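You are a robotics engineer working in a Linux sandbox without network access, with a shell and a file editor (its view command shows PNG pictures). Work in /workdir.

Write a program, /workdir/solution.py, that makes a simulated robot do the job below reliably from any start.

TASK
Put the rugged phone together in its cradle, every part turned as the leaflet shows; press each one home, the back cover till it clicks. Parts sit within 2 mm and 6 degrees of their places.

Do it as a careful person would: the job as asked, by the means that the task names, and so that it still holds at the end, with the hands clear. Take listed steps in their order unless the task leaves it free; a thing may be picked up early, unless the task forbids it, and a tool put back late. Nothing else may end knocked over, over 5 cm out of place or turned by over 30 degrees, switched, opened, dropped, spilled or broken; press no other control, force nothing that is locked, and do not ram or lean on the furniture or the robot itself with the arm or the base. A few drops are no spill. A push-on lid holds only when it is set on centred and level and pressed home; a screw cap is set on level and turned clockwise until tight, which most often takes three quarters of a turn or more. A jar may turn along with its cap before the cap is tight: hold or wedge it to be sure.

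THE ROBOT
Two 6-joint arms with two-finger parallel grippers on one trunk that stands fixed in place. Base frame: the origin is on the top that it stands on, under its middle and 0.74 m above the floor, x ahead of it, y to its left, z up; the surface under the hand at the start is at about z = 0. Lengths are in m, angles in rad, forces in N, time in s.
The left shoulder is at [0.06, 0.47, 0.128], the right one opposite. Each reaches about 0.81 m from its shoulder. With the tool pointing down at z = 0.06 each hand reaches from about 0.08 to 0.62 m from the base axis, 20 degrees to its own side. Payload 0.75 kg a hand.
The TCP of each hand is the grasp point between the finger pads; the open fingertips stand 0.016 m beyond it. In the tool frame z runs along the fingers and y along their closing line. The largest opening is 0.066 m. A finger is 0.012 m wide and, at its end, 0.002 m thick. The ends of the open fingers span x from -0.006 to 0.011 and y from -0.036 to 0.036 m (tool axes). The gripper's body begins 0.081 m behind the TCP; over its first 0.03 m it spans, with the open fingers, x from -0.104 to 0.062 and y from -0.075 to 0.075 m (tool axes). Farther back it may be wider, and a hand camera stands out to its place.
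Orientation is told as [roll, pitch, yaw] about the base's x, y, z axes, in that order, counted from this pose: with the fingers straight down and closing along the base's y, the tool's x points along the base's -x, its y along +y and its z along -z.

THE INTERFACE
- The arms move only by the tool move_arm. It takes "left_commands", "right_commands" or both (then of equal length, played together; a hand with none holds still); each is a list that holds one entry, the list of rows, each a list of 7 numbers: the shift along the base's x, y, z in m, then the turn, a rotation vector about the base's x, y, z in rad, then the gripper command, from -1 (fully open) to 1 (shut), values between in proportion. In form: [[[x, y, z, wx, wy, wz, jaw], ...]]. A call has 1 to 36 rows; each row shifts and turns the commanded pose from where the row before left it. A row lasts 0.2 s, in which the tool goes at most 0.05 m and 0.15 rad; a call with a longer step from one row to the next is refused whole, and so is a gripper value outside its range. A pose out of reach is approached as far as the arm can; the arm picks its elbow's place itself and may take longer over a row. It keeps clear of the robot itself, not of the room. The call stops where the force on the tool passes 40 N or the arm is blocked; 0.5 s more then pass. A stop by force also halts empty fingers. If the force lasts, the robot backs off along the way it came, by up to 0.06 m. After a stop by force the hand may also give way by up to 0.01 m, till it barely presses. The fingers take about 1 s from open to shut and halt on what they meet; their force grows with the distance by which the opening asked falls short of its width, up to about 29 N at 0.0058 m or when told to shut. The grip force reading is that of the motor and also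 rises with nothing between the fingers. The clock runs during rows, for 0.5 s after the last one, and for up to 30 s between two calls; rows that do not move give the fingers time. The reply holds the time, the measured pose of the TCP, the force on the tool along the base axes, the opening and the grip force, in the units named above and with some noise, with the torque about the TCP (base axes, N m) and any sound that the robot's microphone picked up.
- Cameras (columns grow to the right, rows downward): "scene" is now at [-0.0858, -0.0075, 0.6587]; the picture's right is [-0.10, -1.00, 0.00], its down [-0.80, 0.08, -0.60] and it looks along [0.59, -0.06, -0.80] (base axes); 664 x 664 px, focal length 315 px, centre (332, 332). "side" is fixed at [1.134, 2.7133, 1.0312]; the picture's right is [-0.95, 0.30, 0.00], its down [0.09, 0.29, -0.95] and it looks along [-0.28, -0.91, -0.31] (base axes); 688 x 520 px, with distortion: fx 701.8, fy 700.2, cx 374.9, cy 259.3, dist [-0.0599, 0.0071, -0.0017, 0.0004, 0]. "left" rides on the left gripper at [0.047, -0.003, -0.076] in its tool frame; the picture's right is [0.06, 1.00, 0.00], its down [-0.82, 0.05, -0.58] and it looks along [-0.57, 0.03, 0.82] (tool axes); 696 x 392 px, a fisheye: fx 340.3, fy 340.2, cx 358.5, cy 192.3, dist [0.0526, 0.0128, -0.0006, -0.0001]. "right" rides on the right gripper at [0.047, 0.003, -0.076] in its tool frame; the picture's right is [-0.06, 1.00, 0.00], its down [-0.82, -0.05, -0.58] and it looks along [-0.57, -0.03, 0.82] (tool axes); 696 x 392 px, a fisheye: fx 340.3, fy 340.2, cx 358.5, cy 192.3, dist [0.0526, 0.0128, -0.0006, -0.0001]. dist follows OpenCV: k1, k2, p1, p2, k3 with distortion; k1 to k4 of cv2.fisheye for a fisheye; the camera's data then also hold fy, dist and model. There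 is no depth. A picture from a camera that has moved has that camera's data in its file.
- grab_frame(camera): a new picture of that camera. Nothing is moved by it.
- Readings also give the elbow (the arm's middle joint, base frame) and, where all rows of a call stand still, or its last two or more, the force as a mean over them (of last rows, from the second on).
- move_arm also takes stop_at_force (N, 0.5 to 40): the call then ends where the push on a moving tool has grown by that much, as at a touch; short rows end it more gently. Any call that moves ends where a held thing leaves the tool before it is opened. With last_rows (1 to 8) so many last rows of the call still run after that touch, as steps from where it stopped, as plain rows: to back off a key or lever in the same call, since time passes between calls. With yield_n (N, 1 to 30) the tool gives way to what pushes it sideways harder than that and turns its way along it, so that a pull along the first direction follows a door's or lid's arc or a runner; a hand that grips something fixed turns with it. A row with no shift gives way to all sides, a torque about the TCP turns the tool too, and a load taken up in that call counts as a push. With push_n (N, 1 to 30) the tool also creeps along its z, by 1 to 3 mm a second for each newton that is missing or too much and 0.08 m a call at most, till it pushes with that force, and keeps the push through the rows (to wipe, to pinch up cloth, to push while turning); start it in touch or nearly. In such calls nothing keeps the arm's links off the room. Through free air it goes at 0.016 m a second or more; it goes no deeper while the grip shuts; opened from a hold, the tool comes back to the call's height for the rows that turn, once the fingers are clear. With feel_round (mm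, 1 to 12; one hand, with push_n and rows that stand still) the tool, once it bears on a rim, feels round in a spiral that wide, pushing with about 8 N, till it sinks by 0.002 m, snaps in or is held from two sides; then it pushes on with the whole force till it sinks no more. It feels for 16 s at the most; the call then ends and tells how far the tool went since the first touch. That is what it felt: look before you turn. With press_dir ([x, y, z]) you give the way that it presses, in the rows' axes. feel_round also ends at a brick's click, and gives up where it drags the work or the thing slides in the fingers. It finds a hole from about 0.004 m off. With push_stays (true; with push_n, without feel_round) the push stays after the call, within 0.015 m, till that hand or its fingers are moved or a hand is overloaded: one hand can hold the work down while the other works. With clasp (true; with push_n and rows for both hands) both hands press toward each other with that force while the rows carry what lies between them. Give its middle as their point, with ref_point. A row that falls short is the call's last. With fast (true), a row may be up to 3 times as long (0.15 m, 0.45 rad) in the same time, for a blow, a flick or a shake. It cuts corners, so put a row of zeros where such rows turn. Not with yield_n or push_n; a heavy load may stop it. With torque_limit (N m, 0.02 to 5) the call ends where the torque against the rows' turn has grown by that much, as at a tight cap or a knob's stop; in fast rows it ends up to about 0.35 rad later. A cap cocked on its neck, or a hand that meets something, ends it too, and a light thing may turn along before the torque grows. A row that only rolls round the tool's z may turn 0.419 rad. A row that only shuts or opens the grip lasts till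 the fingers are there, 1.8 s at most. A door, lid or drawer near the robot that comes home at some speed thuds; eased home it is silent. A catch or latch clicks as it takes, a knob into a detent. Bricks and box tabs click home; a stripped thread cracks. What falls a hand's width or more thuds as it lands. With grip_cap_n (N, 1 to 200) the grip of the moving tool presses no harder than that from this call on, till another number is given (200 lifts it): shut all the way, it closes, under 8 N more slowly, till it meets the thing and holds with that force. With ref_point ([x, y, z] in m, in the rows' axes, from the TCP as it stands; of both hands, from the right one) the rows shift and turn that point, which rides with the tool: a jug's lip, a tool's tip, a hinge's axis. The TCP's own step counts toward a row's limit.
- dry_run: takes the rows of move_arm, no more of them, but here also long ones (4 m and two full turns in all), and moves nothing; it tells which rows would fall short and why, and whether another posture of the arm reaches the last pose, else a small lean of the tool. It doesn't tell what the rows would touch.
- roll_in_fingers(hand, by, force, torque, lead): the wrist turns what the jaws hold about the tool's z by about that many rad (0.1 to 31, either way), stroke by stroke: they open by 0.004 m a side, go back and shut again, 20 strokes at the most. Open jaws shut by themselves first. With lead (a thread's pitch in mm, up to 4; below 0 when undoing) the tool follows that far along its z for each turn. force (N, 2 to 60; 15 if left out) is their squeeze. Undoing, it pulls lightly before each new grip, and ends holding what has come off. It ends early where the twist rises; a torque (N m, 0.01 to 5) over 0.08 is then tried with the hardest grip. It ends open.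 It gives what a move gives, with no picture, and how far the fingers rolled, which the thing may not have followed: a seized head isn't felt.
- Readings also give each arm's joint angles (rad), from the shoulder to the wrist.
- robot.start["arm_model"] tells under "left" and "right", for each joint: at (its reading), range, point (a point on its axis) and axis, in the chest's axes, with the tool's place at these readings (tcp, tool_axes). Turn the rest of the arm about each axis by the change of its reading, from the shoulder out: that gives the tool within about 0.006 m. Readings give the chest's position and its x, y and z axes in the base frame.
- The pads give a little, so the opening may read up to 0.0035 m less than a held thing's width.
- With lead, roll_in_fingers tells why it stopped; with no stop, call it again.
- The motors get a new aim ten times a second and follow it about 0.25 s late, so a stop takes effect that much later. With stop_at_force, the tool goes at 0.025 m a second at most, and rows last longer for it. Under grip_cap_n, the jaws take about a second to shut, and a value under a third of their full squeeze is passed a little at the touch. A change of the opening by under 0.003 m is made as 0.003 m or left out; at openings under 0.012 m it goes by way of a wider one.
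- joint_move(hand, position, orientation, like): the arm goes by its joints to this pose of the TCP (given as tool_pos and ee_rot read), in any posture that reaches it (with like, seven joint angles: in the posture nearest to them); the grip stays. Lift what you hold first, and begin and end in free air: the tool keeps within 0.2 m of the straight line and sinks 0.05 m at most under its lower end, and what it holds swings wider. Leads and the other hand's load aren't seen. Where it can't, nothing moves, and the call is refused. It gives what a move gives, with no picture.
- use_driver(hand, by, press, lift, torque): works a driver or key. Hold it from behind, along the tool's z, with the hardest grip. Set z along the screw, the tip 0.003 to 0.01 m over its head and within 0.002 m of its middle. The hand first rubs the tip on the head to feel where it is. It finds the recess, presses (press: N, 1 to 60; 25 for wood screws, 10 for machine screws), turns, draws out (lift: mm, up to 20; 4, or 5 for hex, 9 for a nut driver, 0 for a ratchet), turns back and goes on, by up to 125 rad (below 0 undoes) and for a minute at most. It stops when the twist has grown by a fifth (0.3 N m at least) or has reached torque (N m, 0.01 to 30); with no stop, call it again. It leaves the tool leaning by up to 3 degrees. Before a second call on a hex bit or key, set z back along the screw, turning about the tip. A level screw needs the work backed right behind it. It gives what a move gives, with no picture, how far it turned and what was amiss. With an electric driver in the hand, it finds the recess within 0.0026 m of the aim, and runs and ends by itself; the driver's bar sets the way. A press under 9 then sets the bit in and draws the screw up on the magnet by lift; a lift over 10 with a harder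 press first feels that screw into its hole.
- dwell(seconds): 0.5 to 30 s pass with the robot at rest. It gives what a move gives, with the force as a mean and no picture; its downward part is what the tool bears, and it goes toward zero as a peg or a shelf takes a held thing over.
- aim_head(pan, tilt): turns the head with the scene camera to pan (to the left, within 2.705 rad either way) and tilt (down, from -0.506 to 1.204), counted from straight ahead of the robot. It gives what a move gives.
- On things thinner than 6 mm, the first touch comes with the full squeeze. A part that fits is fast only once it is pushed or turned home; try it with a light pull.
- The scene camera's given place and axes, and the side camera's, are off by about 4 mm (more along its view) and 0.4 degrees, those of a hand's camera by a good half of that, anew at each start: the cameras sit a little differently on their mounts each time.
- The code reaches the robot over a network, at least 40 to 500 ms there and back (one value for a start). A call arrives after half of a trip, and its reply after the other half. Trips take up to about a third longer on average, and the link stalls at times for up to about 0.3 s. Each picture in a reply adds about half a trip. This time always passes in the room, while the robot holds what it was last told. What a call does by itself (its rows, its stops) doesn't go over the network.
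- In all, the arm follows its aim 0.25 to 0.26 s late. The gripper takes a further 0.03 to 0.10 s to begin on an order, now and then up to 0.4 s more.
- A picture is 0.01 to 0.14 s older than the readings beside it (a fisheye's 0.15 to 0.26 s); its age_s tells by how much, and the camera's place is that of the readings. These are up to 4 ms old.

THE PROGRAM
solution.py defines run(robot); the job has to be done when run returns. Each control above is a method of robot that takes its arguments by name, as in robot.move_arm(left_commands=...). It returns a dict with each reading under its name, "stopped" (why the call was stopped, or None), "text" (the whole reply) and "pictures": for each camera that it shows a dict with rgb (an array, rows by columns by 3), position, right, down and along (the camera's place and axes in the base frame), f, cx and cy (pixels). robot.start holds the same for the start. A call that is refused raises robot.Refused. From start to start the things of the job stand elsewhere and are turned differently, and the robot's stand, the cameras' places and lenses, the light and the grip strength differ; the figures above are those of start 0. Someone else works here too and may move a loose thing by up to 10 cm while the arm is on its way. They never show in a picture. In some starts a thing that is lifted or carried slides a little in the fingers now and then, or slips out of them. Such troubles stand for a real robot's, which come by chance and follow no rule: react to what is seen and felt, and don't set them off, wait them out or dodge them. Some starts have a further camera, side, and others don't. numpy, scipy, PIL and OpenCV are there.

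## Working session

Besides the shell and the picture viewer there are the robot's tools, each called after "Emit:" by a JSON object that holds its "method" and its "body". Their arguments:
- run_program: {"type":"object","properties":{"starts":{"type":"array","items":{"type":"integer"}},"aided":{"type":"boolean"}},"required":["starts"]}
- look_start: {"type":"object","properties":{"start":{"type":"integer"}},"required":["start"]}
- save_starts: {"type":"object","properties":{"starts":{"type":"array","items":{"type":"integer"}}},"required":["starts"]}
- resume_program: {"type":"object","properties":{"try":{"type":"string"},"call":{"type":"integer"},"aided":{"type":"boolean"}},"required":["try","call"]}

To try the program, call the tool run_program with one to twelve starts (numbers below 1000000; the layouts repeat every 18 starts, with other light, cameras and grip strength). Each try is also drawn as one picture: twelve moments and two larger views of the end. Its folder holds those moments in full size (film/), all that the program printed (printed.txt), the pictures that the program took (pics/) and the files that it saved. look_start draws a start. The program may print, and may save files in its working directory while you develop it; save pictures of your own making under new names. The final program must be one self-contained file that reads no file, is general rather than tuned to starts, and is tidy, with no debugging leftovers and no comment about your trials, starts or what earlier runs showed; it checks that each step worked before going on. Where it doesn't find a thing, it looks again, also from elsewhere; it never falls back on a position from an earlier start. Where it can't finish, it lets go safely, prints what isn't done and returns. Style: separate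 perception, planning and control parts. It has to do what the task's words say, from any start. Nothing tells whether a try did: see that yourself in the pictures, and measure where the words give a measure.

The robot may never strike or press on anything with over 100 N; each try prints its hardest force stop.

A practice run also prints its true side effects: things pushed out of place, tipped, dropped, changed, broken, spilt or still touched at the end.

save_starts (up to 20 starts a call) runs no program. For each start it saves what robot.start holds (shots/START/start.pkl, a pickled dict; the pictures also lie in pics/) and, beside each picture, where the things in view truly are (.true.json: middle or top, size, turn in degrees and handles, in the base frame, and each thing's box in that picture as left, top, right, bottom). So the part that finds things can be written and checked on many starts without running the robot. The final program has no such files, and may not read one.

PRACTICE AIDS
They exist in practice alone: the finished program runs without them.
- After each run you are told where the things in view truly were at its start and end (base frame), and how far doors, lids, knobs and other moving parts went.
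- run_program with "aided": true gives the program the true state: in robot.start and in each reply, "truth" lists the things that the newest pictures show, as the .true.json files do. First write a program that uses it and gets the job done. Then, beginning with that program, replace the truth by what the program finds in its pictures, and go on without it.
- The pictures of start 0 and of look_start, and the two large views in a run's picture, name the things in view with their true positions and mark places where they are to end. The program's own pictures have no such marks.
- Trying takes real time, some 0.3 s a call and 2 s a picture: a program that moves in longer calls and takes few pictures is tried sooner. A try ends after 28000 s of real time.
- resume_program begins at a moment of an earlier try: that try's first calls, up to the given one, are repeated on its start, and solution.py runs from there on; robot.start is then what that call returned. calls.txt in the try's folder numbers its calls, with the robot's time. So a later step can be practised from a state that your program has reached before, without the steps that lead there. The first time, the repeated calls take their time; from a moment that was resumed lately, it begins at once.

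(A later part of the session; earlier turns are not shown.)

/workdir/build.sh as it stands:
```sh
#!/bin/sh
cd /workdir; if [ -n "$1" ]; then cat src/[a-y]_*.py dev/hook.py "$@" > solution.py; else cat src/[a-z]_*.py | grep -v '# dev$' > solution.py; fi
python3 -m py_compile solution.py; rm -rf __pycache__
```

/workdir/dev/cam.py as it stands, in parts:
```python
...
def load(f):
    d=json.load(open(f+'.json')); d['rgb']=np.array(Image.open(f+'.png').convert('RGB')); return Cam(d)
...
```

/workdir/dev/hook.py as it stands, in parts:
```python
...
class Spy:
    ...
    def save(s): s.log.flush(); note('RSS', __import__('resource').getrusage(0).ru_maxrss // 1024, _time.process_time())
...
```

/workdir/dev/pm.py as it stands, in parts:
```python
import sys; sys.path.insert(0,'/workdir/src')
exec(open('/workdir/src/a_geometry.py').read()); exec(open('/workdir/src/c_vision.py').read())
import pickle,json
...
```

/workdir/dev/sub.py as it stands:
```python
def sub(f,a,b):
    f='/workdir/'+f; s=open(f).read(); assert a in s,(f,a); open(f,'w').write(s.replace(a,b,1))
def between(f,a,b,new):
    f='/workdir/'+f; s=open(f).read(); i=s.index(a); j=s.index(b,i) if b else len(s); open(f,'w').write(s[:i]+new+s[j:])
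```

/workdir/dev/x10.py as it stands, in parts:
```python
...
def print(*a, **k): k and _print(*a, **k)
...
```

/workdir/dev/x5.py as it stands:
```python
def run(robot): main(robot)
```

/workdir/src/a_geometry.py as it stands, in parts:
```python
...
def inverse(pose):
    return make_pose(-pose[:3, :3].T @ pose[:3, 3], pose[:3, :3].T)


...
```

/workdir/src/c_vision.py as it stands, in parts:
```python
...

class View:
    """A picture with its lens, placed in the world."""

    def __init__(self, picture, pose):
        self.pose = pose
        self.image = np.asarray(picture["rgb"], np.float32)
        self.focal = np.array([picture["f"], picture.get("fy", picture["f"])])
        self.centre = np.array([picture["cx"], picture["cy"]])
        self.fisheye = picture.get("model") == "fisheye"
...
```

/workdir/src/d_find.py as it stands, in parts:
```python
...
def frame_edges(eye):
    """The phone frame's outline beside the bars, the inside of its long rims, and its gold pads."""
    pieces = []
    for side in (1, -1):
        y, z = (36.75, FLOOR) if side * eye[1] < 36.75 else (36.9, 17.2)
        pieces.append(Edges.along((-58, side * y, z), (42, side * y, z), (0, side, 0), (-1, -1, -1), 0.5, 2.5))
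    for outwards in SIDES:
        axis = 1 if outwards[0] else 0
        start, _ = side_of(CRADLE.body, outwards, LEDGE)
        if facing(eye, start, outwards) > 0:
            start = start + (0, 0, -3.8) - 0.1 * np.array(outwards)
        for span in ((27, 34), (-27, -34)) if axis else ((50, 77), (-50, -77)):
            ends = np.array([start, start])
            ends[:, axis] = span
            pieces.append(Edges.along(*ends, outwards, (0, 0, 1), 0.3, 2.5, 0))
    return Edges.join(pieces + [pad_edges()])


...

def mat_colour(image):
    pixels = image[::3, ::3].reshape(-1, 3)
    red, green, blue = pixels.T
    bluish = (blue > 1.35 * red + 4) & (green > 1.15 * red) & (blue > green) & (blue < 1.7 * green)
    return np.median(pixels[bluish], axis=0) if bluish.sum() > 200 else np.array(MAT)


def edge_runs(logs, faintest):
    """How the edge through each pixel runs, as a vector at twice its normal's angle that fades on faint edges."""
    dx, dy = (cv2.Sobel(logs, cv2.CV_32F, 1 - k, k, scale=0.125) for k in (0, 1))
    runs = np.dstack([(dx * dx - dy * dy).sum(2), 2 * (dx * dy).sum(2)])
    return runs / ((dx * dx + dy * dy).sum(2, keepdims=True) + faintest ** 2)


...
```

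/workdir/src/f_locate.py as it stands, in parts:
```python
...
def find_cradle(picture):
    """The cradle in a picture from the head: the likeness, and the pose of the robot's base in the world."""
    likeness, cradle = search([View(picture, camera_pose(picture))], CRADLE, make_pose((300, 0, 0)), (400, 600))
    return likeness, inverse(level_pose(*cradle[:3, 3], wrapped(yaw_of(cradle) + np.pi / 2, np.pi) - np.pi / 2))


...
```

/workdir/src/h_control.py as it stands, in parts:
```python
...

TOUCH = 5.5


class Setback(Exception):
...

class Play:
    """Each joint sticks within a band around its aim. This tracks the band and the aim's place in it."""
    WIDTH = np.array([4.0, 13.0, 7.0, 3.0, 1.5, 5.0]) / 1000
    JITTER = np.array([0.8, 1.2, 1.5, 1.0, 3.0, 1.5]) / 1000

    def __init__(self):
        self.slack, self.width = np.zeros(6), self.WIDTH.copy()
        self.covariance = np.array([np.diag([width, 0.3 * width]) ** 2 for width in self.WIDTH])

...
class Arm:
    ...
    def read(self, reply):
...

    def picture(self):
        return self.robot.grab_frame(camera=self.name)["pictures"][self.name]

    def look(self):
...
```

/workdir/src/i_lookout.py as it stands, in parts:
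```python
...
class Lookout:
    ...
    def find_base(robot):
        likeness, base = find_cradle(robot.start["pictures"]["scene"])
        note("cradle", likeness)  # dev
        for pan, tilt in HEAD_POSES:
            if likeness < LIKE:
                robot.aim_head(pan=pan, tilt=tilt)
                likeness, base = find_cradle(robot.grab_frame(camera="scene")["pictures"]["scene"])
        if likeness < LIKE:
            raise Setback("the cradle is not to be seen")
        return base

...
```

View /tmp/chk.png

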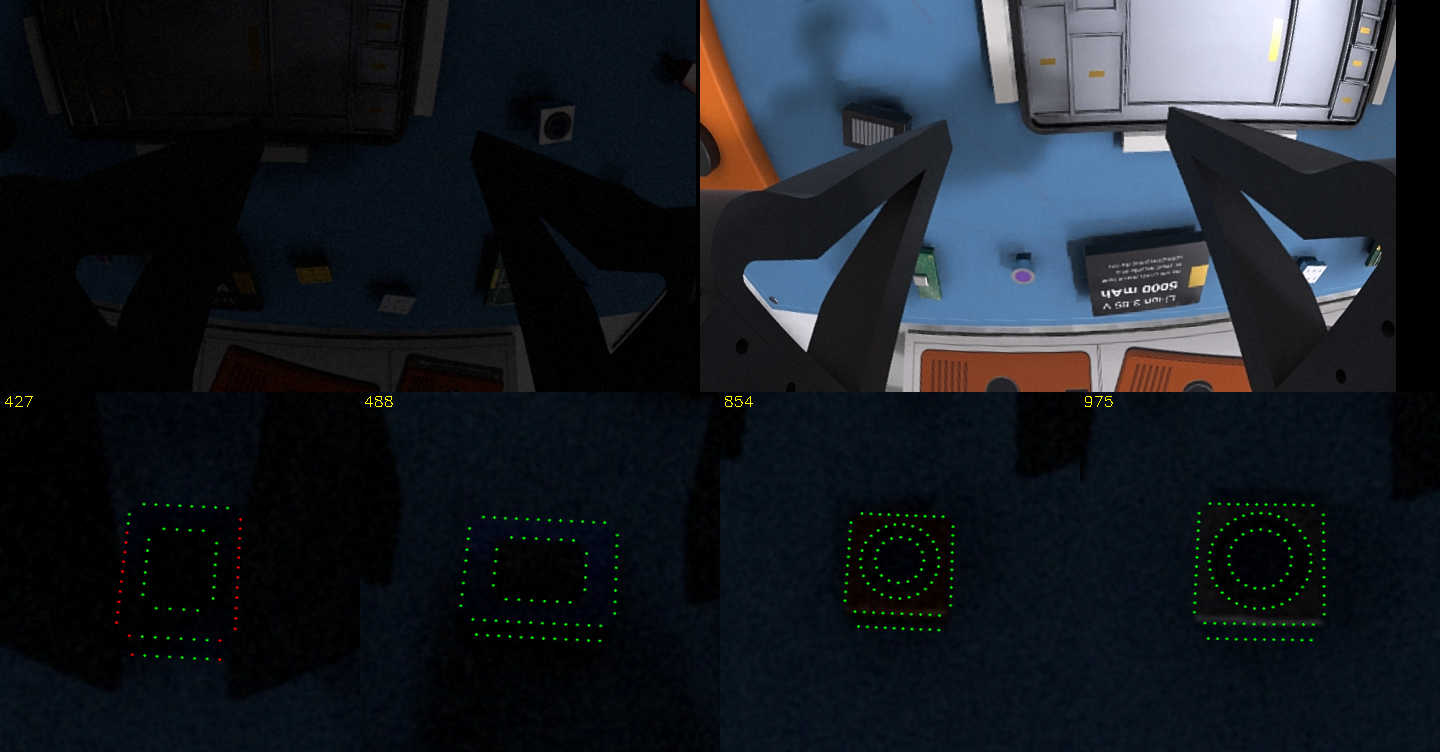

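```bash
cd /workdir; cat > dev/expo.py <<'E'
exec(open('dev/lib.py').read())
import re,os
S={}
for f in glob.glob('runs/*/pics/000_left.png')+glob.glob('shots/*/pics/000_left.png'):
    s=int(re.findall(r'(?:start|shots/)(\d+)',f)[0]); S.setdefault(s,os.path.dirname(f))
rows=[]
for s,d in sorted(S.items()):
    for c in ('left','right','scene'):
        if not os.path.exists(f'{d}/000_{c}.png'): continue
        im=np.float32(Image.open(f'{d}/000_{c}.png').convert('RGB')); m=mat_colour(im)
        mask=cv2.erode(np.uint8(np.linalg.norm(cv2.GaussianBlur(im,(0,0),1.5)-m,axis=2)<0.15*np.linalg.norm(m)),np.ones((5,5),np.uint8))>0
        r=(im-cv2.GaussianBlur(im,(0,0),2))[mask]
        noise=1.48*np.median(abs(r)) if len(r) else -1
        rows.append((c,s,m,noise,(im.max(2)>250).mean()))
print(len(S))
for cams in (('left','right'),('scene',)):
    R=sorted([r for r in rows if r[0] in cams],key=lambda r:r[2][1])
    print(cams,'green pct',np.percentile([r[2][1] for r in R],[0,1,5,25,50,75,95,99,100]))
    for r in R[:8]+R[-5:]: print('  ',r[0],r[1],r[2],'noise %.1f sat %.2f'%r[3:])
    R=sorted(R,key=lambda r:-r[3]/r[2][1]); print('  noisiest',[(r[1],r[0][0],round(r[3]/r[2][1],3)) for r in R[:8]], 'median %.3f'%np.median([r[3]/r[2][1] for r in R]))
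    print('  r/g',np.percentile([r[2][0]/r[2][1] for r in R],[0,5,50,95,100]),'b/g',np.percentile([r[2][2]/r[2][1] for r in R],[0,5,50,95,100]))
E
python3 dev/expo.py; du -sh shots/214
```

```text
83
('left', 'right') green pct [ 17.    63.12  76.25  96.   110.   123.   140.   151.   164.  ]
   left 54 [ 8. 17. 25.] noise 1.9 sat 0.00
   right 101 [40.  61.5 81. ] noise 1.0 sat 0.00
   right 204 [41. 64. 84.] noise 2.5 sat 0.00
   right 8 [46. 67. 86.] noise 0.9 sat 0.00
   right 209 [49. 72. 93.] noise 1.5 sat 0.00
   right 1 [51. 73. 96.] noise 1.9 sat 0.00
   right 206 [49. 73. 96.] noise 0.8 sat 0.00
   right 23 [ 52.  76. 101.] noise 1.8 sat 0.00
   left 217 [106. 150. 176.] noise 0.9 sat 0.18
   left 20 [ 95. 151. 197.] noise 0.9 sat 0.17
   left 33 [106. 151. 171.] noise 1.2 sat 0.11
   left 47 [103. 151. 182.] noise 1.3 sat 0.04
   left 56 [110. 164. 202.] noise 1.5 sat 0.20
  noisiest [(54, 'l', np.float32(0.114)), (204, 'r', np.float32(0.039)), (24, 'r', np.float32(0.03)), (212, 'r', np.float32(0.027)), (1, 'r', np.float32(0.026)), (213, 'r', np.float32(0.026)), (3, 'r', np.float32(0.024)), (23, 'r', np.float32(0.024))] median 0.012
  r/g [0.47 0.63 0.67 0.72 0.77] b/g [1.13 1.18 1.27 1.35 1.47]
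('scene',) green pct [ 41.    53.3   58.2   73.5   83.    90.5  105.7  111.44 118.  ]
   scene 209 [31. 41. 52.] noise 0.9 sat 0.00
   scene 101 [36. 56. 77.] noise 1.6 sat 0.00
   scene 105 [38. 56. 77.] noise 1.2 sat 0.00
   scene 1 [37. 57. 79.] noise 2.4 sat 0.00
   scene 215 [39. 58. 75.] noise 1.6 sat 0.00
   scene 5 [46. 60. 74.] noise 1.2 sat 0.01
   scene 55 [41. 62. 89.] noise 3.3 sat 0.00
   scene 206 [42. 65. 85.] noise 2.0 sat 0.00
   scene 42 [ 72. 106. 130.] noise 1.4 sat 0.00
   scene 33 [ 75.5 108.  128. ] noise 2.4 sat 0.00
   scene 15 [ 76. 109. 137.] noise 1.8 sat 0.01
   scene 4 [ 75. 110. 143.] noise 1.6 sat 0.04
   scene 32 [ 81. 118. 145.] noise 1.6 sat 0.01
  noisiest [(55, 's', np.float32(0.053)), (16, 's', np.float32(0.049)), (13, 's', np.float32(0.042)), (1, 's', np.float32(0.042)), (204, 's', np.float32(0.041)), (31, 's', np.float32(0.039)), (50, 's', np.float32(0.036)), (30, 's', np.float32(0.034))] median 0.022
  r/g [0.63 0.64 0.69 0.72 0.77] b/g [1.19 1.21 1.3  1.38 1.44]
4.3M	shots/214
```

Emit:
{"method": "save_starts", "body": {"starts": [1000,1001,1002,1003,1004,1005,1006,1007,1008,1009,1010,1011,1012,1013,1014,1015,1016,1017,1018,1019]}}

```text
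shots/1000: start.pkl, pics/000_scene.true.json, pics/000_right.true.json, pics/000_left.true.json, pics/000_side.true.json
shots/1001: start.pkl, pics/000_scene.true.json, pics/000_right.true.json, pics/000_left.true.json, pics/000_side.true.json
shots/1002: start.pkl, pics/000_scene.true.json, pics/000_right.true.json, pics/000_left.true.json, pics/000_side.true.json
shots/1003: start.pkl, pics/000_scene.true.json, pics/000_right.true.json, pics/000_left.true.json, pics/000_side.true.json
shots/1004: start.pkl, pics/000_scene.true.json, pics/000_right.true.json, pics/000_left.true.json, pics/000_side.true.json
shots/1005: start.pkl, pics/000_scene.true.json, pics/000_right.true.json, pics/000_left.true.json, pics/000_side.true.json
shots/1006: start.pkl, pics/000_scene.true.json, pics/000_right.true.json, pics/000_left.true.json, pics/000_side.true.json
shots/1007: start.pkl, pics/000_scene.true.json, pics/000_right.true.json, pics/000_left.true.json, pics/000_side.true.json
shots/1008: start.pkl, pics/000_scene.true.json, pics/000_right.true.json, pics/000_left.true.json, pics/000_side.true.json
shots/1009: start.pkl, pics/000_scene.true.json, pics/000_right.true.json, pics/000_left.true.json, pics/000_side.true.json
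shots/1010: start.pkl, pics/000_scene.true.json, pics/000_right.true.json, pics/000_left.true.json, pics/000_side.true.json
shots/1011: start.pkl, pics/000_scene.true.json, pics/000_right.true.json, pics/000_left.true.json, pics/000_side.true.json
shots/1012: start.pkl, pics/000_scene.true.json, pics/000_right.true.json, pics/000_left.true.json, pics/000_side.true.json
shots/1013: start.pkl, pics/000_scene.true.json, pics/000_right.true.json, pics/000_left.true.json, pics/000_side.true.json
shots/1014: start.pkl, pics/000_scene.true.json, pics/000_right.true.json, pics/000_left.true.json, pics/000_side.true.json
shots/1015: start.pkl, pics/000_scene.true.json, pics/000_right.true.json, pics/000_left.true.json
shots/1016: start.pkl, pics/000_scene.true.json, pics/000_right.true.json, pics/000_left.true.json, pics/000_side.true.json
shots/1017: start.pkl, pics/000_scene.true.json, pics/000_right.true.json, pics/000_left.true.json, pics/000_side.true.json
shots/1018: start.pkl, pics/000_scene.true.json, pics/000_right.true.json, pics/000_left.true.json, pics/000_side.true.json
shots/1019: start.pkl, pics/000_scene.true.json, pics/000_right.true.json, pics/000_left.true.json, pics/000_side.true.json
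```

```bash
cd /workdir && python3 dev/expo.py | head -8; python3 - <<'E'
exec(open('/workdir/dev/lib.py').read())
import os
for run,c in (('038_start54','left'),('038_start54','right'),('033_start204','right'),('038_start56','left')):
    P=sorted(glob.glob(f'/workdir/runs/{run}/pics/*{c}.png'),key=lambda f:int(os.path.basename(f).split('_')[0]))
    g=[int(mat_colour(np.float32(Image.open(f).convert('RGB')))[1]) for f in P]
    print(run,c,len(g),g[:24],np.percentile(g,[0,5,50,95,100]))
W=Image.new('RGB',(1392,392*2))
W.paste(Image.open('/workdir/runs/038_start54/pics/000_left.png'),(0,0))
W.paste(Image.open('/workdir/runs/033_start204/pics/000_right.png'),(696,0))
for k,n in enumerate(('015','020')):
    a=np.float32(Image.open(f'/workdir/runs/038_start54/pics/{n}_left.png').convert('RGB'))
    W.paste(Image.fromarray(np.uint8(np.clip(a*4,0,255))),(696*k,392))
W.save('/tmp/chk.png')
E
```

```text
103
('left', 'right') green pct [ 17.    64.15  77.    95.   110.   123.   140.   151.   186.  ]
   left 54 [ 8. 17. 25.] noise 1.9 sat 0.00
   right 101 [40.  61.5 81. ] noise 1.0 sat 0.00
   right 204 [41. 64. 84.] noise 2.5 sat 0.00
   right 8 [46. 67. 86.] noise 0.9 sat 0.00
   right 209 [49. 72. 93.] noise 1.5 sat 0.00
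   right 1 [51. 73. 96.] noise 1.9 sat 0.00
038_start54 left 474 [17, 17, 17, 17, 18, 17, 16, 15, 15, 16, 15, 17, 16, 18, 18, 16, 15, 19, 18, 21, 19, 18, 19, 14] [12. 15. 17. 19. 21.]
038_start54 right 221 [115, 102, 117, 108, 121, 114, 107, 126, 116, 133, 127, 125, 128, 124, 139, 122, 131, 133, 138, 121, 121, 128, 129, 129] [ 94. 101. 124. 137. 147.]
033_start204 right 54 [64, 61, 56, 63, 61, 63, 67, 72, 72, 75, 70, 76, 67, 73, 70, 66, 67, 67, 63, 70, 72, 71, 66, 68] [56.  61.  70.5 77.  85. ]
038_start56 left 167 [164, 152, 144, 159, 175, 154, 160, 143, 168, 182, 161, 163, 157, 158, 145, 151, 147, 170, 163, 146, 165, 172, 151, 133] [ 90.  131.  158.  173.7 182. ]
```

View /tmp/chk.png

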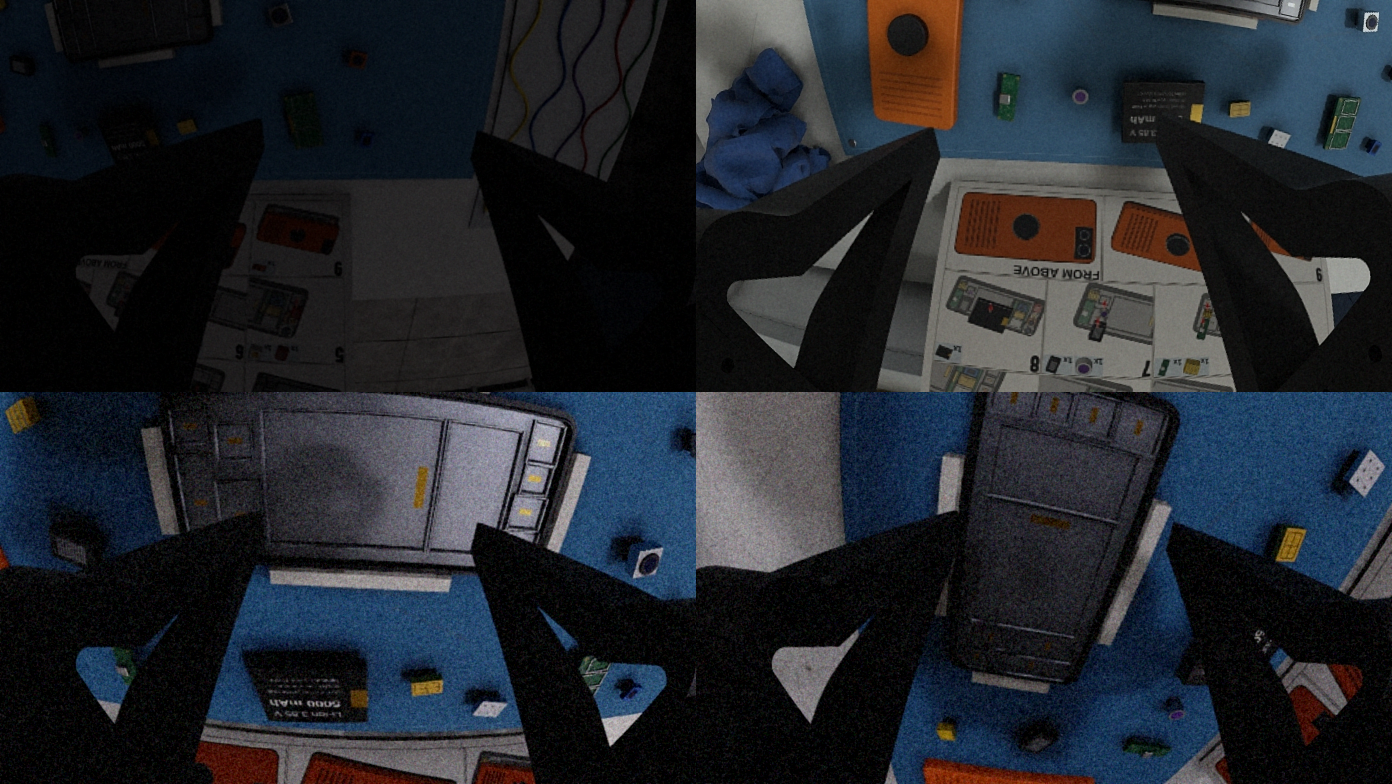

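Emit:
{"method": "save_starts", "body": {"starts": [1020,1021,1022,1023,1024,1025,1026,1027,1028,1029,1030,1031,1032,1033,1034,1035,1036,1037,1038,1039]}}

```text
shots/1020: start.pkl, pics/000_scene.true.json, pics/000_right.true.json, pics/000_left.true.json, pics/000_side.true.json
shots/1021: start.pkl, pics/000_scene.true.json, pics/000_right.true.json, pics/000_left.true.json, pics/000_side.true.json
shots/1022: start.pkl, pics/000_scene.true.json, pics/000_right.true.json, pics/000_left.true.json, pics/000_side.true.json
shots/1023: start.pkl, pics/000_scene.true.json, pics/000_right.true.json, pics/000_left.true.json, pics/000_side.true.json
shots/1024: start.pkl, pics/000_scene.true.json, pics/000_right.true.json, pics/000_left.true.json, pics/000_side.true.json
shots/1025: start.pkl, pics/000_scene.true.json, pics/000_right.true.json, pics/000_left.true.json, pics/000_side.true.json
shots/1026: start.pkl, pics/000_scene.true.json, pics/000_right.true.json, pics/000_left.true.json, pics/000_side.true.json
shots/1027: start.pkl, pics/000_scene.true.json, pics/000_right.true.json, pics/000_left.true.json, pics/000_side.true.json
shots/1028: start.pkl, pics/000_scene.true.json, pics/000_right.true.json, pics/000_left.true.json, pics/000_side.true.json
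shots/1029: start.pkl, pics/000_scene.true.json, pics/000_right.true.json, pics/000_left.true.json, pics/000_side.true.json
shots/1030: start.pkl, pics/000_scene.true.json, pics/000_right.true.json, pics/000_left.true.json, pics/000_side.true.json
shots/1031: start.pkl, pics/000_scene.true.json, pics/000_right.true.json, pics/000_left.true.json, pics/000_side.true.json
shots/1032: start.pkl, pics/000_scene.true.json, pics/000_right.true.json, pics/000_left.true.json, pics/000_side.true.json
shots/1033: start.pkl, pics/000_scene.true.json, pics/000_right.true.json, pics/000_left.true.json, pics/000_side.true.json
shots/1034: start.pkl, pics/000_scene.true.json, pics/000_right.true.json, pics/000_left.true.json, pics/000_side.true.json
shots/1035: start.pkl, pics/000_scene.true.json, pics/000_right.true.json, pics/000_left.true.json, pics/000_side.true.json
shots/1036: start.pkl, pics/000_scene.true.json, pics/000_right.true.json, pics/000_left.true.json, pics/000_side.true.json
shots/1037: start.pkl, pics/000_scene.true.json, pics/000_right.true.json, pics/000_left.true.json, pics/000_side.true.json
shots/1038: start.pkl, pics/000_scene.true.json, pics/000_right.true.json, pics/000_left.true.json, pics/000_side.true.json
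shots/1039: start.pkl, pics/000_scene.true.json, pics/000_right.true.json, pics/000_left.true.json
```

Emit:
{"method": "save_starts", "body": {"starts": [1040,1041,1042,1043,1044,1045,1046,1047,1048,1049,1050,1051,1052,1053,1054,1055,1056,1057,1058,1059]}}

```text
shots/1040: start.pkl, pics/000_scene.true.json, pics/000_right.true.json, pics/000_left.true.json, pics/000_side.true.json
shots/1041: start.pkl, pics/000_scene.true.json, pics/000_right.true.json, pics/000_left.true.json, pics/000_side.true.json
shots/1042: start.pkl, pics/000_scene.true.json, pics/000_right.true.json, pics/000_left.true.json, pics/000_side.true.json
shots/1043: start.pkl, pics/000_scene.true.json, pics/000_right.true.json, pics/000_left.true.json, pics/000_side.true.json
shots/1044: start.pkl, pics/000_scene.true.json, pics/000_right.true.json, pics/000_left.true.json, pics/000_side.true.json
shots/1045: start.pkl, pics/000_scene.true.json, pics/000_right.true.json, pics/000_left.true.json, pics/000_side.true.json
shots/1046: start.pkl, pics/000_scene.true.json, pics/000_right.true.json, pics/000_left.true.json, pics/000_side.true.json
shots/1047: start.pkl, pics/000_scene.true.json, pics/000_right.true.json, pics/000_left.true.json, pics/000_side.true.json
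shots/1048: start.pkl, pics/000_scene.true.json, pics/000_right.true.json, pics/000_left.true.json, pics/000_side.true.json
shots/1049: start.pkl, pics/000_scene.true.json, pics/000_right.true.json, pics/000_left.true.json, pics/000_side.true.json
shots/1050: start.pkl, pics/000_scene.true.json, pics/000_right.true.json, pics/000_left.true.json, pics/000_side.true.json
shots/1051: start.pkl, pics/000_scene.true.json, pics/000_right.true.json, pics/000_left.true.json, pics/000_side.true.json
shots/1052: start.pkl, pics/000_scene.true.json, pics/000_right.true.json, pics/000_left.true.json, pics/000_side.true.json
shots/1053: start.pkl, pics/000_scene.true.json, pics/000_right.true.json, pics/000_left.true.json, pics/000_side.true.json
shots/1054: start.pkl, pics/000_scene.true.json, pics/000_right.true.json, pics/000_left.true.json, pics/000_side.true.json
shots/1055: start.pkl, pics/000_scene.true.json, pics/000_right.true.json, pics/000_left.true.json, pics/000_side.true.json
shots/1056: start.pkl, pics/000_scene.true.json, pics/000_right.true.json, pics/000_left.true.json, pics/000_side.true.json
shots/1057: start.pkl, pics/000_scene.true.json, pics/000_right.true.json, pics/000_left.true.json, pics/000_side.true.json
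shots/1058: start.pkl, pics/000_scene.true.json, pics/000_right.true.json, pics/000_left.true.json, pics/000_side.true.json
shots/1059: start.pkl, pics/000_scene.true.json, pics/000_right.true.json, pics/000_left.true.json, pics/000_side.true.json
```

Emit:
{"method": "save_starts", "body": {"starts": [1060,1061,1062,1063,1064,1065,1066,1067,1068,1069,1070,1071,1072,1073,1074,1075,1076,1077,1078,1079]}}

```text
shots/1060: start.pkl, pics/000_scene.true.json, pics/000_right.true.json, pics/000_left.true.json, pics/000_side.true.json
shots/1061: start.pkl, pics/000_scene.true.json, pics/000_right.true.json, pics/000_left.true.json, pics/000_side.true.json
shots/1062: start.pkl, pics/000_scene.true.json, pics/000_right.true.json, pics/000_left.true.json, pics/000_side.true.json
shots/1063: start.pkl, pics/000_scene.true.json, pics/000_right.true.json, pics/000_left.true.json, pics/000_side.true.json
shots/1064: start.pkl, pics/000_scene.true.json, pics/000_right.true.json, pics/000_left.true.json, pics/000_side.true.json
shots/1065: start.pkl, pics/000_scene.true.json, pics/000_right.true.json, pics/000_left.true.json, pics/000_side.true.json
shots/1066: start.pkl, pics/000_scene.true.json, pics/000_right.true.json, pics/000_left.true.json, pics/000_side.true.json
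shots/1067: start.pkl, pics/000_scene.true.json, pics/000_right.true.json, pics/000_left.true.json, pics/000_side.true.json
shots/1068: start.pkl, pics/000_scene.true.json, pics/000_right.true.json, pics/000_left.true.json, pics/000_side.true.json
shots/1069: start.pkl, pics/000_scene.true.json, pics/000_right.true.json, pics/000_left.true.json, pics/000_side.true.json
shots/1070: start.pkl, pics/000_scene.true.json, pics/000_right.true.json, pics/000_left.true.json, pics/000_side.true.json
shots/1071: start.pkl, pics/000_scene.true.json, pics/000_right.true.json, pics/000_left.true.json, pics/000_side.true.json
shots/1072: start.pkl, pics/000_scene.true.json, pics/000_right.true.json, pics/000_left.true.json, pics/000_side.true.json
shots/1073: start.pkl, pics/000_scene.true.json, pics/000_right.true.json, pics/000_left.true.json, pics/000_side.true.json
shots/1074: start.pkl, pics/000_scene.true.json, pics/000_right.true.json, pics/000_left.true.json, pics/000_side.true.json
shots/1075: start.pkl, pics/000_scene.true.json, pics/000_right.true.json, pics/000_left.true.json, pics/000_side.true.json
shots/1076: start.pkl, pics/000_scene.true.json, pics/000_right.true.json, pics/000_left.true.json, pics/000_side.true.json
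shots/1077: start.pkl, pics/000_scene.true.json, pics/000_right.true.json, pics/000_left.true.json, pics/000_side.true.json
shots/1078: start.pkl, pics/000_scene.true.json, pics/000_right.true.json, pics/000_left.true.json, pics/000_side.true.json
shots/1079: start.pkl, pics/000_scene.true.json, pics/000_right.true.json, pics/000_left.true.json, pics/000_side.true.json
```

Emit:
{"method": "save_starts", "body": {"starts": [1080,1081,1082,1083,1084,1085,1086,1087,1088,1089,1090,1091,1092,1093,1094,1095,1096,1097,1098,1099]}}

```text
shots/1080: start.pkl, pics/000_scene.true.json, pics/000_right.true.json, pics/000_left.true.json, pics/000_side.true.json
shots/1081: start.pkl, pics/000_scene.true.json, pics/000_right.true.json, pics/000_left.true.json, pics/000_side.true.json
shots/1082: start.pkl, pics/000_scene.true.json, pics/000_right.true.json, pics/000_left.true.json, pics/000_side.true.json
shots/1083: start.pkl, pics/000_scene.true.json, pics/000_right.true.json, pics/000_left.true.json, pics/000_side.true.json
shots/1084: start.pkl, pics/000_scene.true.json, pics/000_right.true.json, pics/000_left.true.json, pics/000_side.true.json
shots/1085: start.pkl, pics/000_scene.true.json, pics/000_right.true.json, pics/000_left.true.json, pics/000_side.true.json
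shots/1086: start.pkl, pics/000_scene.true.json, pics/000_right.true.json, pics/000_left.true.json, pics/000_side.true.json
shots/1087: start.pkl, pics/000_scene.true.json, pics/000_right.true.json, pics/000_left.true.json, pics/000_side.true.json
shots/1088: start.pkl, pics/000_scene.true.json, pics/000_right.true.json, pics/000_left.true.json, pics/000_side.true.json
shots/1089: start.pkl, pics/000_scene.true.json, pics/000_right.true.json, pics/000_left.true.json, pics/000_side.true.json
shots/1090: start.pkl, pics/000_scene.true.json, pics/000_right.true.json, pics/000_left.true.json, pics/000_side.true.json
shots/1091: start.pkl, pics/000_scene.true.json, pics/000_right.true.json, pics/000_left.true.json, pics/000_side.true.json
shots/1092: start.pkl, pics/000_scene.true.json, pics/000_right.true.json, pics/000_left.true.json, pics/000_side.true.json
shots/1093: start.pkl, pics/000_scene.true.json, pics/000_right.true.json, pics/000_left.true.json, pics/000_side.true.json
shots/1094: start.pkl, pics/000_scene.true.json, pics/000_right.true.json, pics/000_left.true.json, pics/000_side.true.json
shots/1095: start.pkl, pics/000_scene.true.json, pics/000_right.true.json, pics/000_left.true.json, pics/000_side.true.json
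shots/1096: start.pkl, pics/000_scene.true.json, pics/000_right.true.json, pics/000_left.true.json, pics/000_side.true.json
shots/1097: start.pkl, pics/000_scene.true.json, pics/000_right.true.json, pics/000_left.true.json, pics/000_side.true.json
shots/1098: start.pkl, pics/000_scene.true.json, pics/000_right.true.json, pics/000_left.true.json, pics/000_side.true.json
shots/1099: start.pkl, pics/000_scene.true.json, pics/000_right.true.json, pics/000_left.true.json, pics/000_side.true.json
```

```bash
cd /workdir && python3 dev/expo.py | sed 's/np.float32//g'
```

```text
183
('left', 'right') green pct [ 17.    64.    77.25  94.   110.   124.   142.   158.8  186.  ]
   left 54 [ 8. 17. 25.] noise 1.9 sat 0.00
   right 1024 [41. 61. 80.] noise 1.9 sat 0.00
   right 101 [40.  61.5 81. ] noise 1.0 sat 0.00
   right 204 [41. 64. 84.] noise 2.5 sat 0.00
   right 1034 [44. 64. 83.] noise 0.8 sat 0.00
   right 1054 [45. 66. 84.] noise 0.7 sat 0.00
   right 8 [46. 67. 86.] noise 0.9 sat 0.00
   right 1082 [51. 70. 87.] noise 0.8 sat 0.00
   left 1066 [106. 156. 198.] noise 1.2 sat 0.12
   left 56 [110. 164. 202.] noise 1.5 sat 0.20
   left 1099 [111. 164. 204.] noise 1.1 sat 0.22
   left 1051 [112. 172. 220.] noise 1.1 sat 0.28
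   left 1017 [131. 186. 225.] noise 2.5 sat 0.26
  noisiest [(54, 'l', (0.114)), (204, 'r', (0.039)), (1078, 'r', (0.031)), (1024, 'r', (0.03)), (24, 'r', (0.03)), (1098, 'r', (0.03)), (1049, 'r', (0.03)), (1018, 'r', (0.029))] median 0.012
  r/g [0.47 0.63 0.67 0.72 0.77] b/g [1.13 1.18 1.27 1.35 1.47]
('scene',) green pct [ 41.    45.82  57.1   74.    85.    92.5  106.9  115.54 130.  ]
   scene 209 [31. 41. 52.] noise 0.9 sat 0.00
   scene 1039 [35. 45. 58.] noise 1.6 sat 0.00
   scene 1060 [36. 46. 60.] noise 0.8 sat 0.00
   scene 1015 [34. 50. 66.] noise 0.8 sat 0.00
   scene 1024 [34. 50. 66.] noise 1.2 sat 0.00
   scene 1057 [33. 50. 66.] noise 1.7 sat 0.00
   scene 1050 [37. 54. 74.] noise 1.0 sat 0.00
   scene 101 [36. 56. 77.] noise 1.6 sat 0.00
   scene 1056 [ 74. 111. 133.] noise 1.9 sat 0.00
   scene 1029 [ 76. 113. 145.] noise 2.0 sat 0.02
   scene 1016 [ 77. 115. 143.] noise 1.3 sat 0.02
   scene 32 [ 81. 118. 145.] noise 1.6 sat 0.01
   scene 1047 [ 87. 130. 166.] noise 1.9 sat 0.07
  noisiest [(1078, 's', (0.06)), (55, 's', (0.053)), (1062, 's', (0.05)), (16, 's', (0.049)), (13, 's', (0.042)), (1, 's', (0.042)), (204, 's', (0.041)), (1087, 's', (0.039))] median 0.020
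  r/g [0.62 0.64 0.68 0.73 0.78] b/g [1.17 1.2  1.29 1.38 1.44]
```

```bash
cd /workdir && grep -n "mat_colour" src/*.py | cut -c1-120; python3 - <<'E'
exec(open('dev/sub.py').read())
s=open('src/d_find.py').read()
i=s.index('def mat_colour'); j=s.index('def edge_runs')
mat=s[i:j]; open('src/d_find.py','w').write(s[:i]+s[j:])
s=open('src/c_vision.py').read()
i=s.index('class View:')
new='''LEVELS = np.arange(256.0)
LIGHT = np.where(LEVELS > 10, ((LEVELS / 255 + 0.055) / 1.055) ** 2.4, LEVELS / 255 / 12.92)
DIMMEST_MAT = 80


'''+mat+'''def lack_of_light(picture):
    """How many times too dim a picture is, judged by the green of the mat."""
    return max(1.0, LIGHT[DIMMEST_MAT] / np.interp(mat_colour(np.float32(picture["rgb"]))[1], LEVELS, LIGHT))


def brightened(pictures, gain):
    """The mean of some pictures from one place, with so many times the light."""
    light = np.interp(np.mean([picture["rgb"] for picture in pictures], axis=0), LEVELS, LIGHT)
    return {**pictures[0], "rgb": np.interp(gain * light, LIGHT, LEVELS)}


'''
open('src/c_vision.py','w').write(s[:i].rstrip('\n')+'\n\n'+new+s[i:])
sub('src/h_control.py','''class Play:''','''def take_picture(robot, camera):
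    """A new picture. A dim one is brightened, and its grain evened out with further frames."""
    def frame():
        return robot.grab_frame(camera=camera)["pictures"][camera]

    first = frame()
    gain = lack_of_light(first)
    return brightened([first, *(frame() for _ in range(min(MOST_FRAMES, round(gain)) - 1))], gain)


class Play:''')
sub('src/h_control.py','TOUCH = 5.5\n','TOUCH = 5.5\nMOST_FRAMES = 9\n')
sub('src/h_control.py','''    def picture(self):
        return self.robot.grab_frame(camera=self.name)["pictures"][self.name]
''','''    def picture(self):
        return take_picture(self.robot, self.name)
''')
sub('src/i_lookout.py','find_cradle(robot.start["pictures"]["scene"])','find_cradle(take_picture(robot, "scene"))')
sub('src/i_lookout.py','find_cradle(robot.grab_frame(camera="scene")["pictures"]["scene"])','find_cradle(take_picture(robot, "scene"))')
E
sed -n 1,34p src/c_vision.py; cat > dev/t_scene.py <<'E'
exec(open('dev/lib.py').read())
import re
rng=np.random.default_rng(0); R=[]
for f in sorted(glob.glob('shots/*/start.pkl')):
    st=pickle.load(open(f,'rb')); p=st['pictures']['scene']; k=int(re.findall(r'\d+',f)[0])
    T={t['name']:t for t in json.load(open(f.replace('start.pkl','pics/000_scene.true.json')))['things']}
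    o=T.get('phone frame',{}).get('centre')
    row=[k]
    for dark in (0,1):
        if dark:
            if k%5: row+=[np.nan]*2; continue
            lv=np.interp(np.interp(p['rgb'],LEVELS,LIGHT)/20,LIGHT,LEVELS)
            fr=[{**p,'rgb':np.clip(lv+rng.normal(0,2,lv.shape),0,255).round()} for _ in range(9)]
        else: fr=[p]
        l,base=find_cradle(brightened(fr,lack_of_light(fr[0]))); c=inverse(base)[:2,3]
        row+=[l,np.linalg.norm(c-1000*np.array(o[:2])) if o else np.nan]
    R.append(row)
R=np.array(R); print(len(R)); print('likeness min',np.nanmin(R[:,1]),np.nanmin(R[:,3]),'miss max',np.nanmax(R[:,2]),np.nanmax(R[:,4]))
print(R[np.argsort(R[:,1])[:4]])
E
timeout 550 python3 dev/t_scene.py
```

```text
src/d_find.py:112:def mat_colour(image):
src/d_find.py:165:        for k, layer in enumerate(features(image, mat_colour(view.image) * ground / MAT)):
src/f_stray.py:28:    seen, likeness = hue(cv2.GaussianBlur(view.image, (0, 0), 1.0)) - hue(mat_colour(view.image)) + hu
# ======================================================================================
# Perception: cameras and edges
# ======================================================================================

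LEVELS = np.arange(256.0)
LIGHT = np.where(LEVELS > 10, ((LEVELS / 255 + 0.055) / 1.055) ** 2.4, LEVELS / 255 / 12.92)
DIMMEST_MAT = 80


def mat_colour(image):
    pixels = image[::3, ::3].reshape(-1, 3)
    red, green, blue = pixels.T
    bluish = (blue > 1.35 * red + 4) & (green > 1.15 * red) & (blue > green) & (blue < 1.7 * green)
    return np.median(pixels[bluish], axis=0) if bluish.sum() > 200 else np.array(MAT)


def lack_of_light(picture):
    """How many times too dim a picture is, judged by the green of the mat."""
    return max(1.0, LIGHT[DIMMEST_MAT] / np.interp(mat_colour(np.float32(picture["rgb"]))[1], LEVELS, LIGHT))


def brightened(pictures, gain):
    """The mean of some pictures from one place, with so many times the light."""
    light = np.interp(np.mean([picture["rgb"] for picture in pictures], axis=0), LEVELS, LIGHT)
    return {**pictures[0], "rgb": np.interp(gain * light, LIGHT, LEVELS)}


class View:
    """A picture with its lens, placed in the world."""

    def __init__(self, picture, pose):
        self.pose = pose
        self.image = np.asarray(picture["rgb"], np.float32)
        self.focal = np.array([picture["f"], picture.get("fy", picture["f"])])
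119
likeness min 0.707323431968689 0.7590631246566772 miss max 13.425606637327332 12.668615834434863
[[   5.      0.71    4.71    0.76    4.71]
 [1060.      0.71    5.56    0.77    5.56]
 [1062.      0.73    2.48     nan     nan]
 [1039.      0.73     nan     nan     nan]]
```

```bash
cd /workdir && ./build.sh dev/x5.py; cat dev/summ.py | head -30
```

```text
import sys,re,glob,numpy as np,collections
np.set_printoptions(suppress=True,linewidth=200,precision=2)
num=lambda l:[float(x) for x in re.findall(r'-?\d+\.?\d*(?:e-?\d+)?',l)]
S=collections.defaultdict(list)
for f in sorted(glob.glob('/workdir/runs/%s*/notes.txt'%sys.argv[1])):
    part=None; run=f.split('/')[-2]
    for l in open(f):
        w=l.split()
        if len(w)<2: continue
        if w[1]=='pick': part=w[2]+w[3][:3]*(w[3] not in('left','right'))
        if w[1] in('SETBACK','SEEK','EXC','set'): print(run,l.strip()[:170])
        if w[1]=='slid':
            v=num(l); S[part,'hold'].append(v[1])
            if v[2]>v[1]+0.1: print(run,part,l.strip())
        if w[1]=='HOME': v=num(l); S[part,'felt'].append(v[1]); S[part,'vis'].append(v[2]); S[part,'tilt'].append(v[3])
        if w[1]=='SEATED': v=num(l); S[part,'seated'].append(v[2]); S[part,'off'].append(np.hypot(v[3],v[4]))
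        if w[1]=='likeness': v=num(l); S[part,'like'].append(v[1]); len(v)>3 and S[part,'flip'].append(v[2]-v[3])
        if w[1]=='mark': v=num(l); S[part,'mark'].append(v[1]); S[part,'dmark'].append(v[1]-v[2])
        if w[1]=='RSS': S['-','rss'].append(num(l)[1]); S['-','cpu'].append(num(l)[2])
        if w[1]=='located': S[part,'loc'].append(num(l)[2])
        if w[1] in('cradle','first'): S['-',w[1]].append(num(l)[-1])
        if w[1] in('gate','DEPTH','FELT','pick'): S[part,'n'+w[1]].append(1)
if len(sys.argv)>2:
  for p in dict.fromkeys(k[0] for k in S):
    print(p,'|',' '.join('%s %s'%(k[1],len(v) if k[1][0]=='n' else '%.2f..%.2f'%(min(v),max(v))) for k,v in S.items() if k[0]==p))
```

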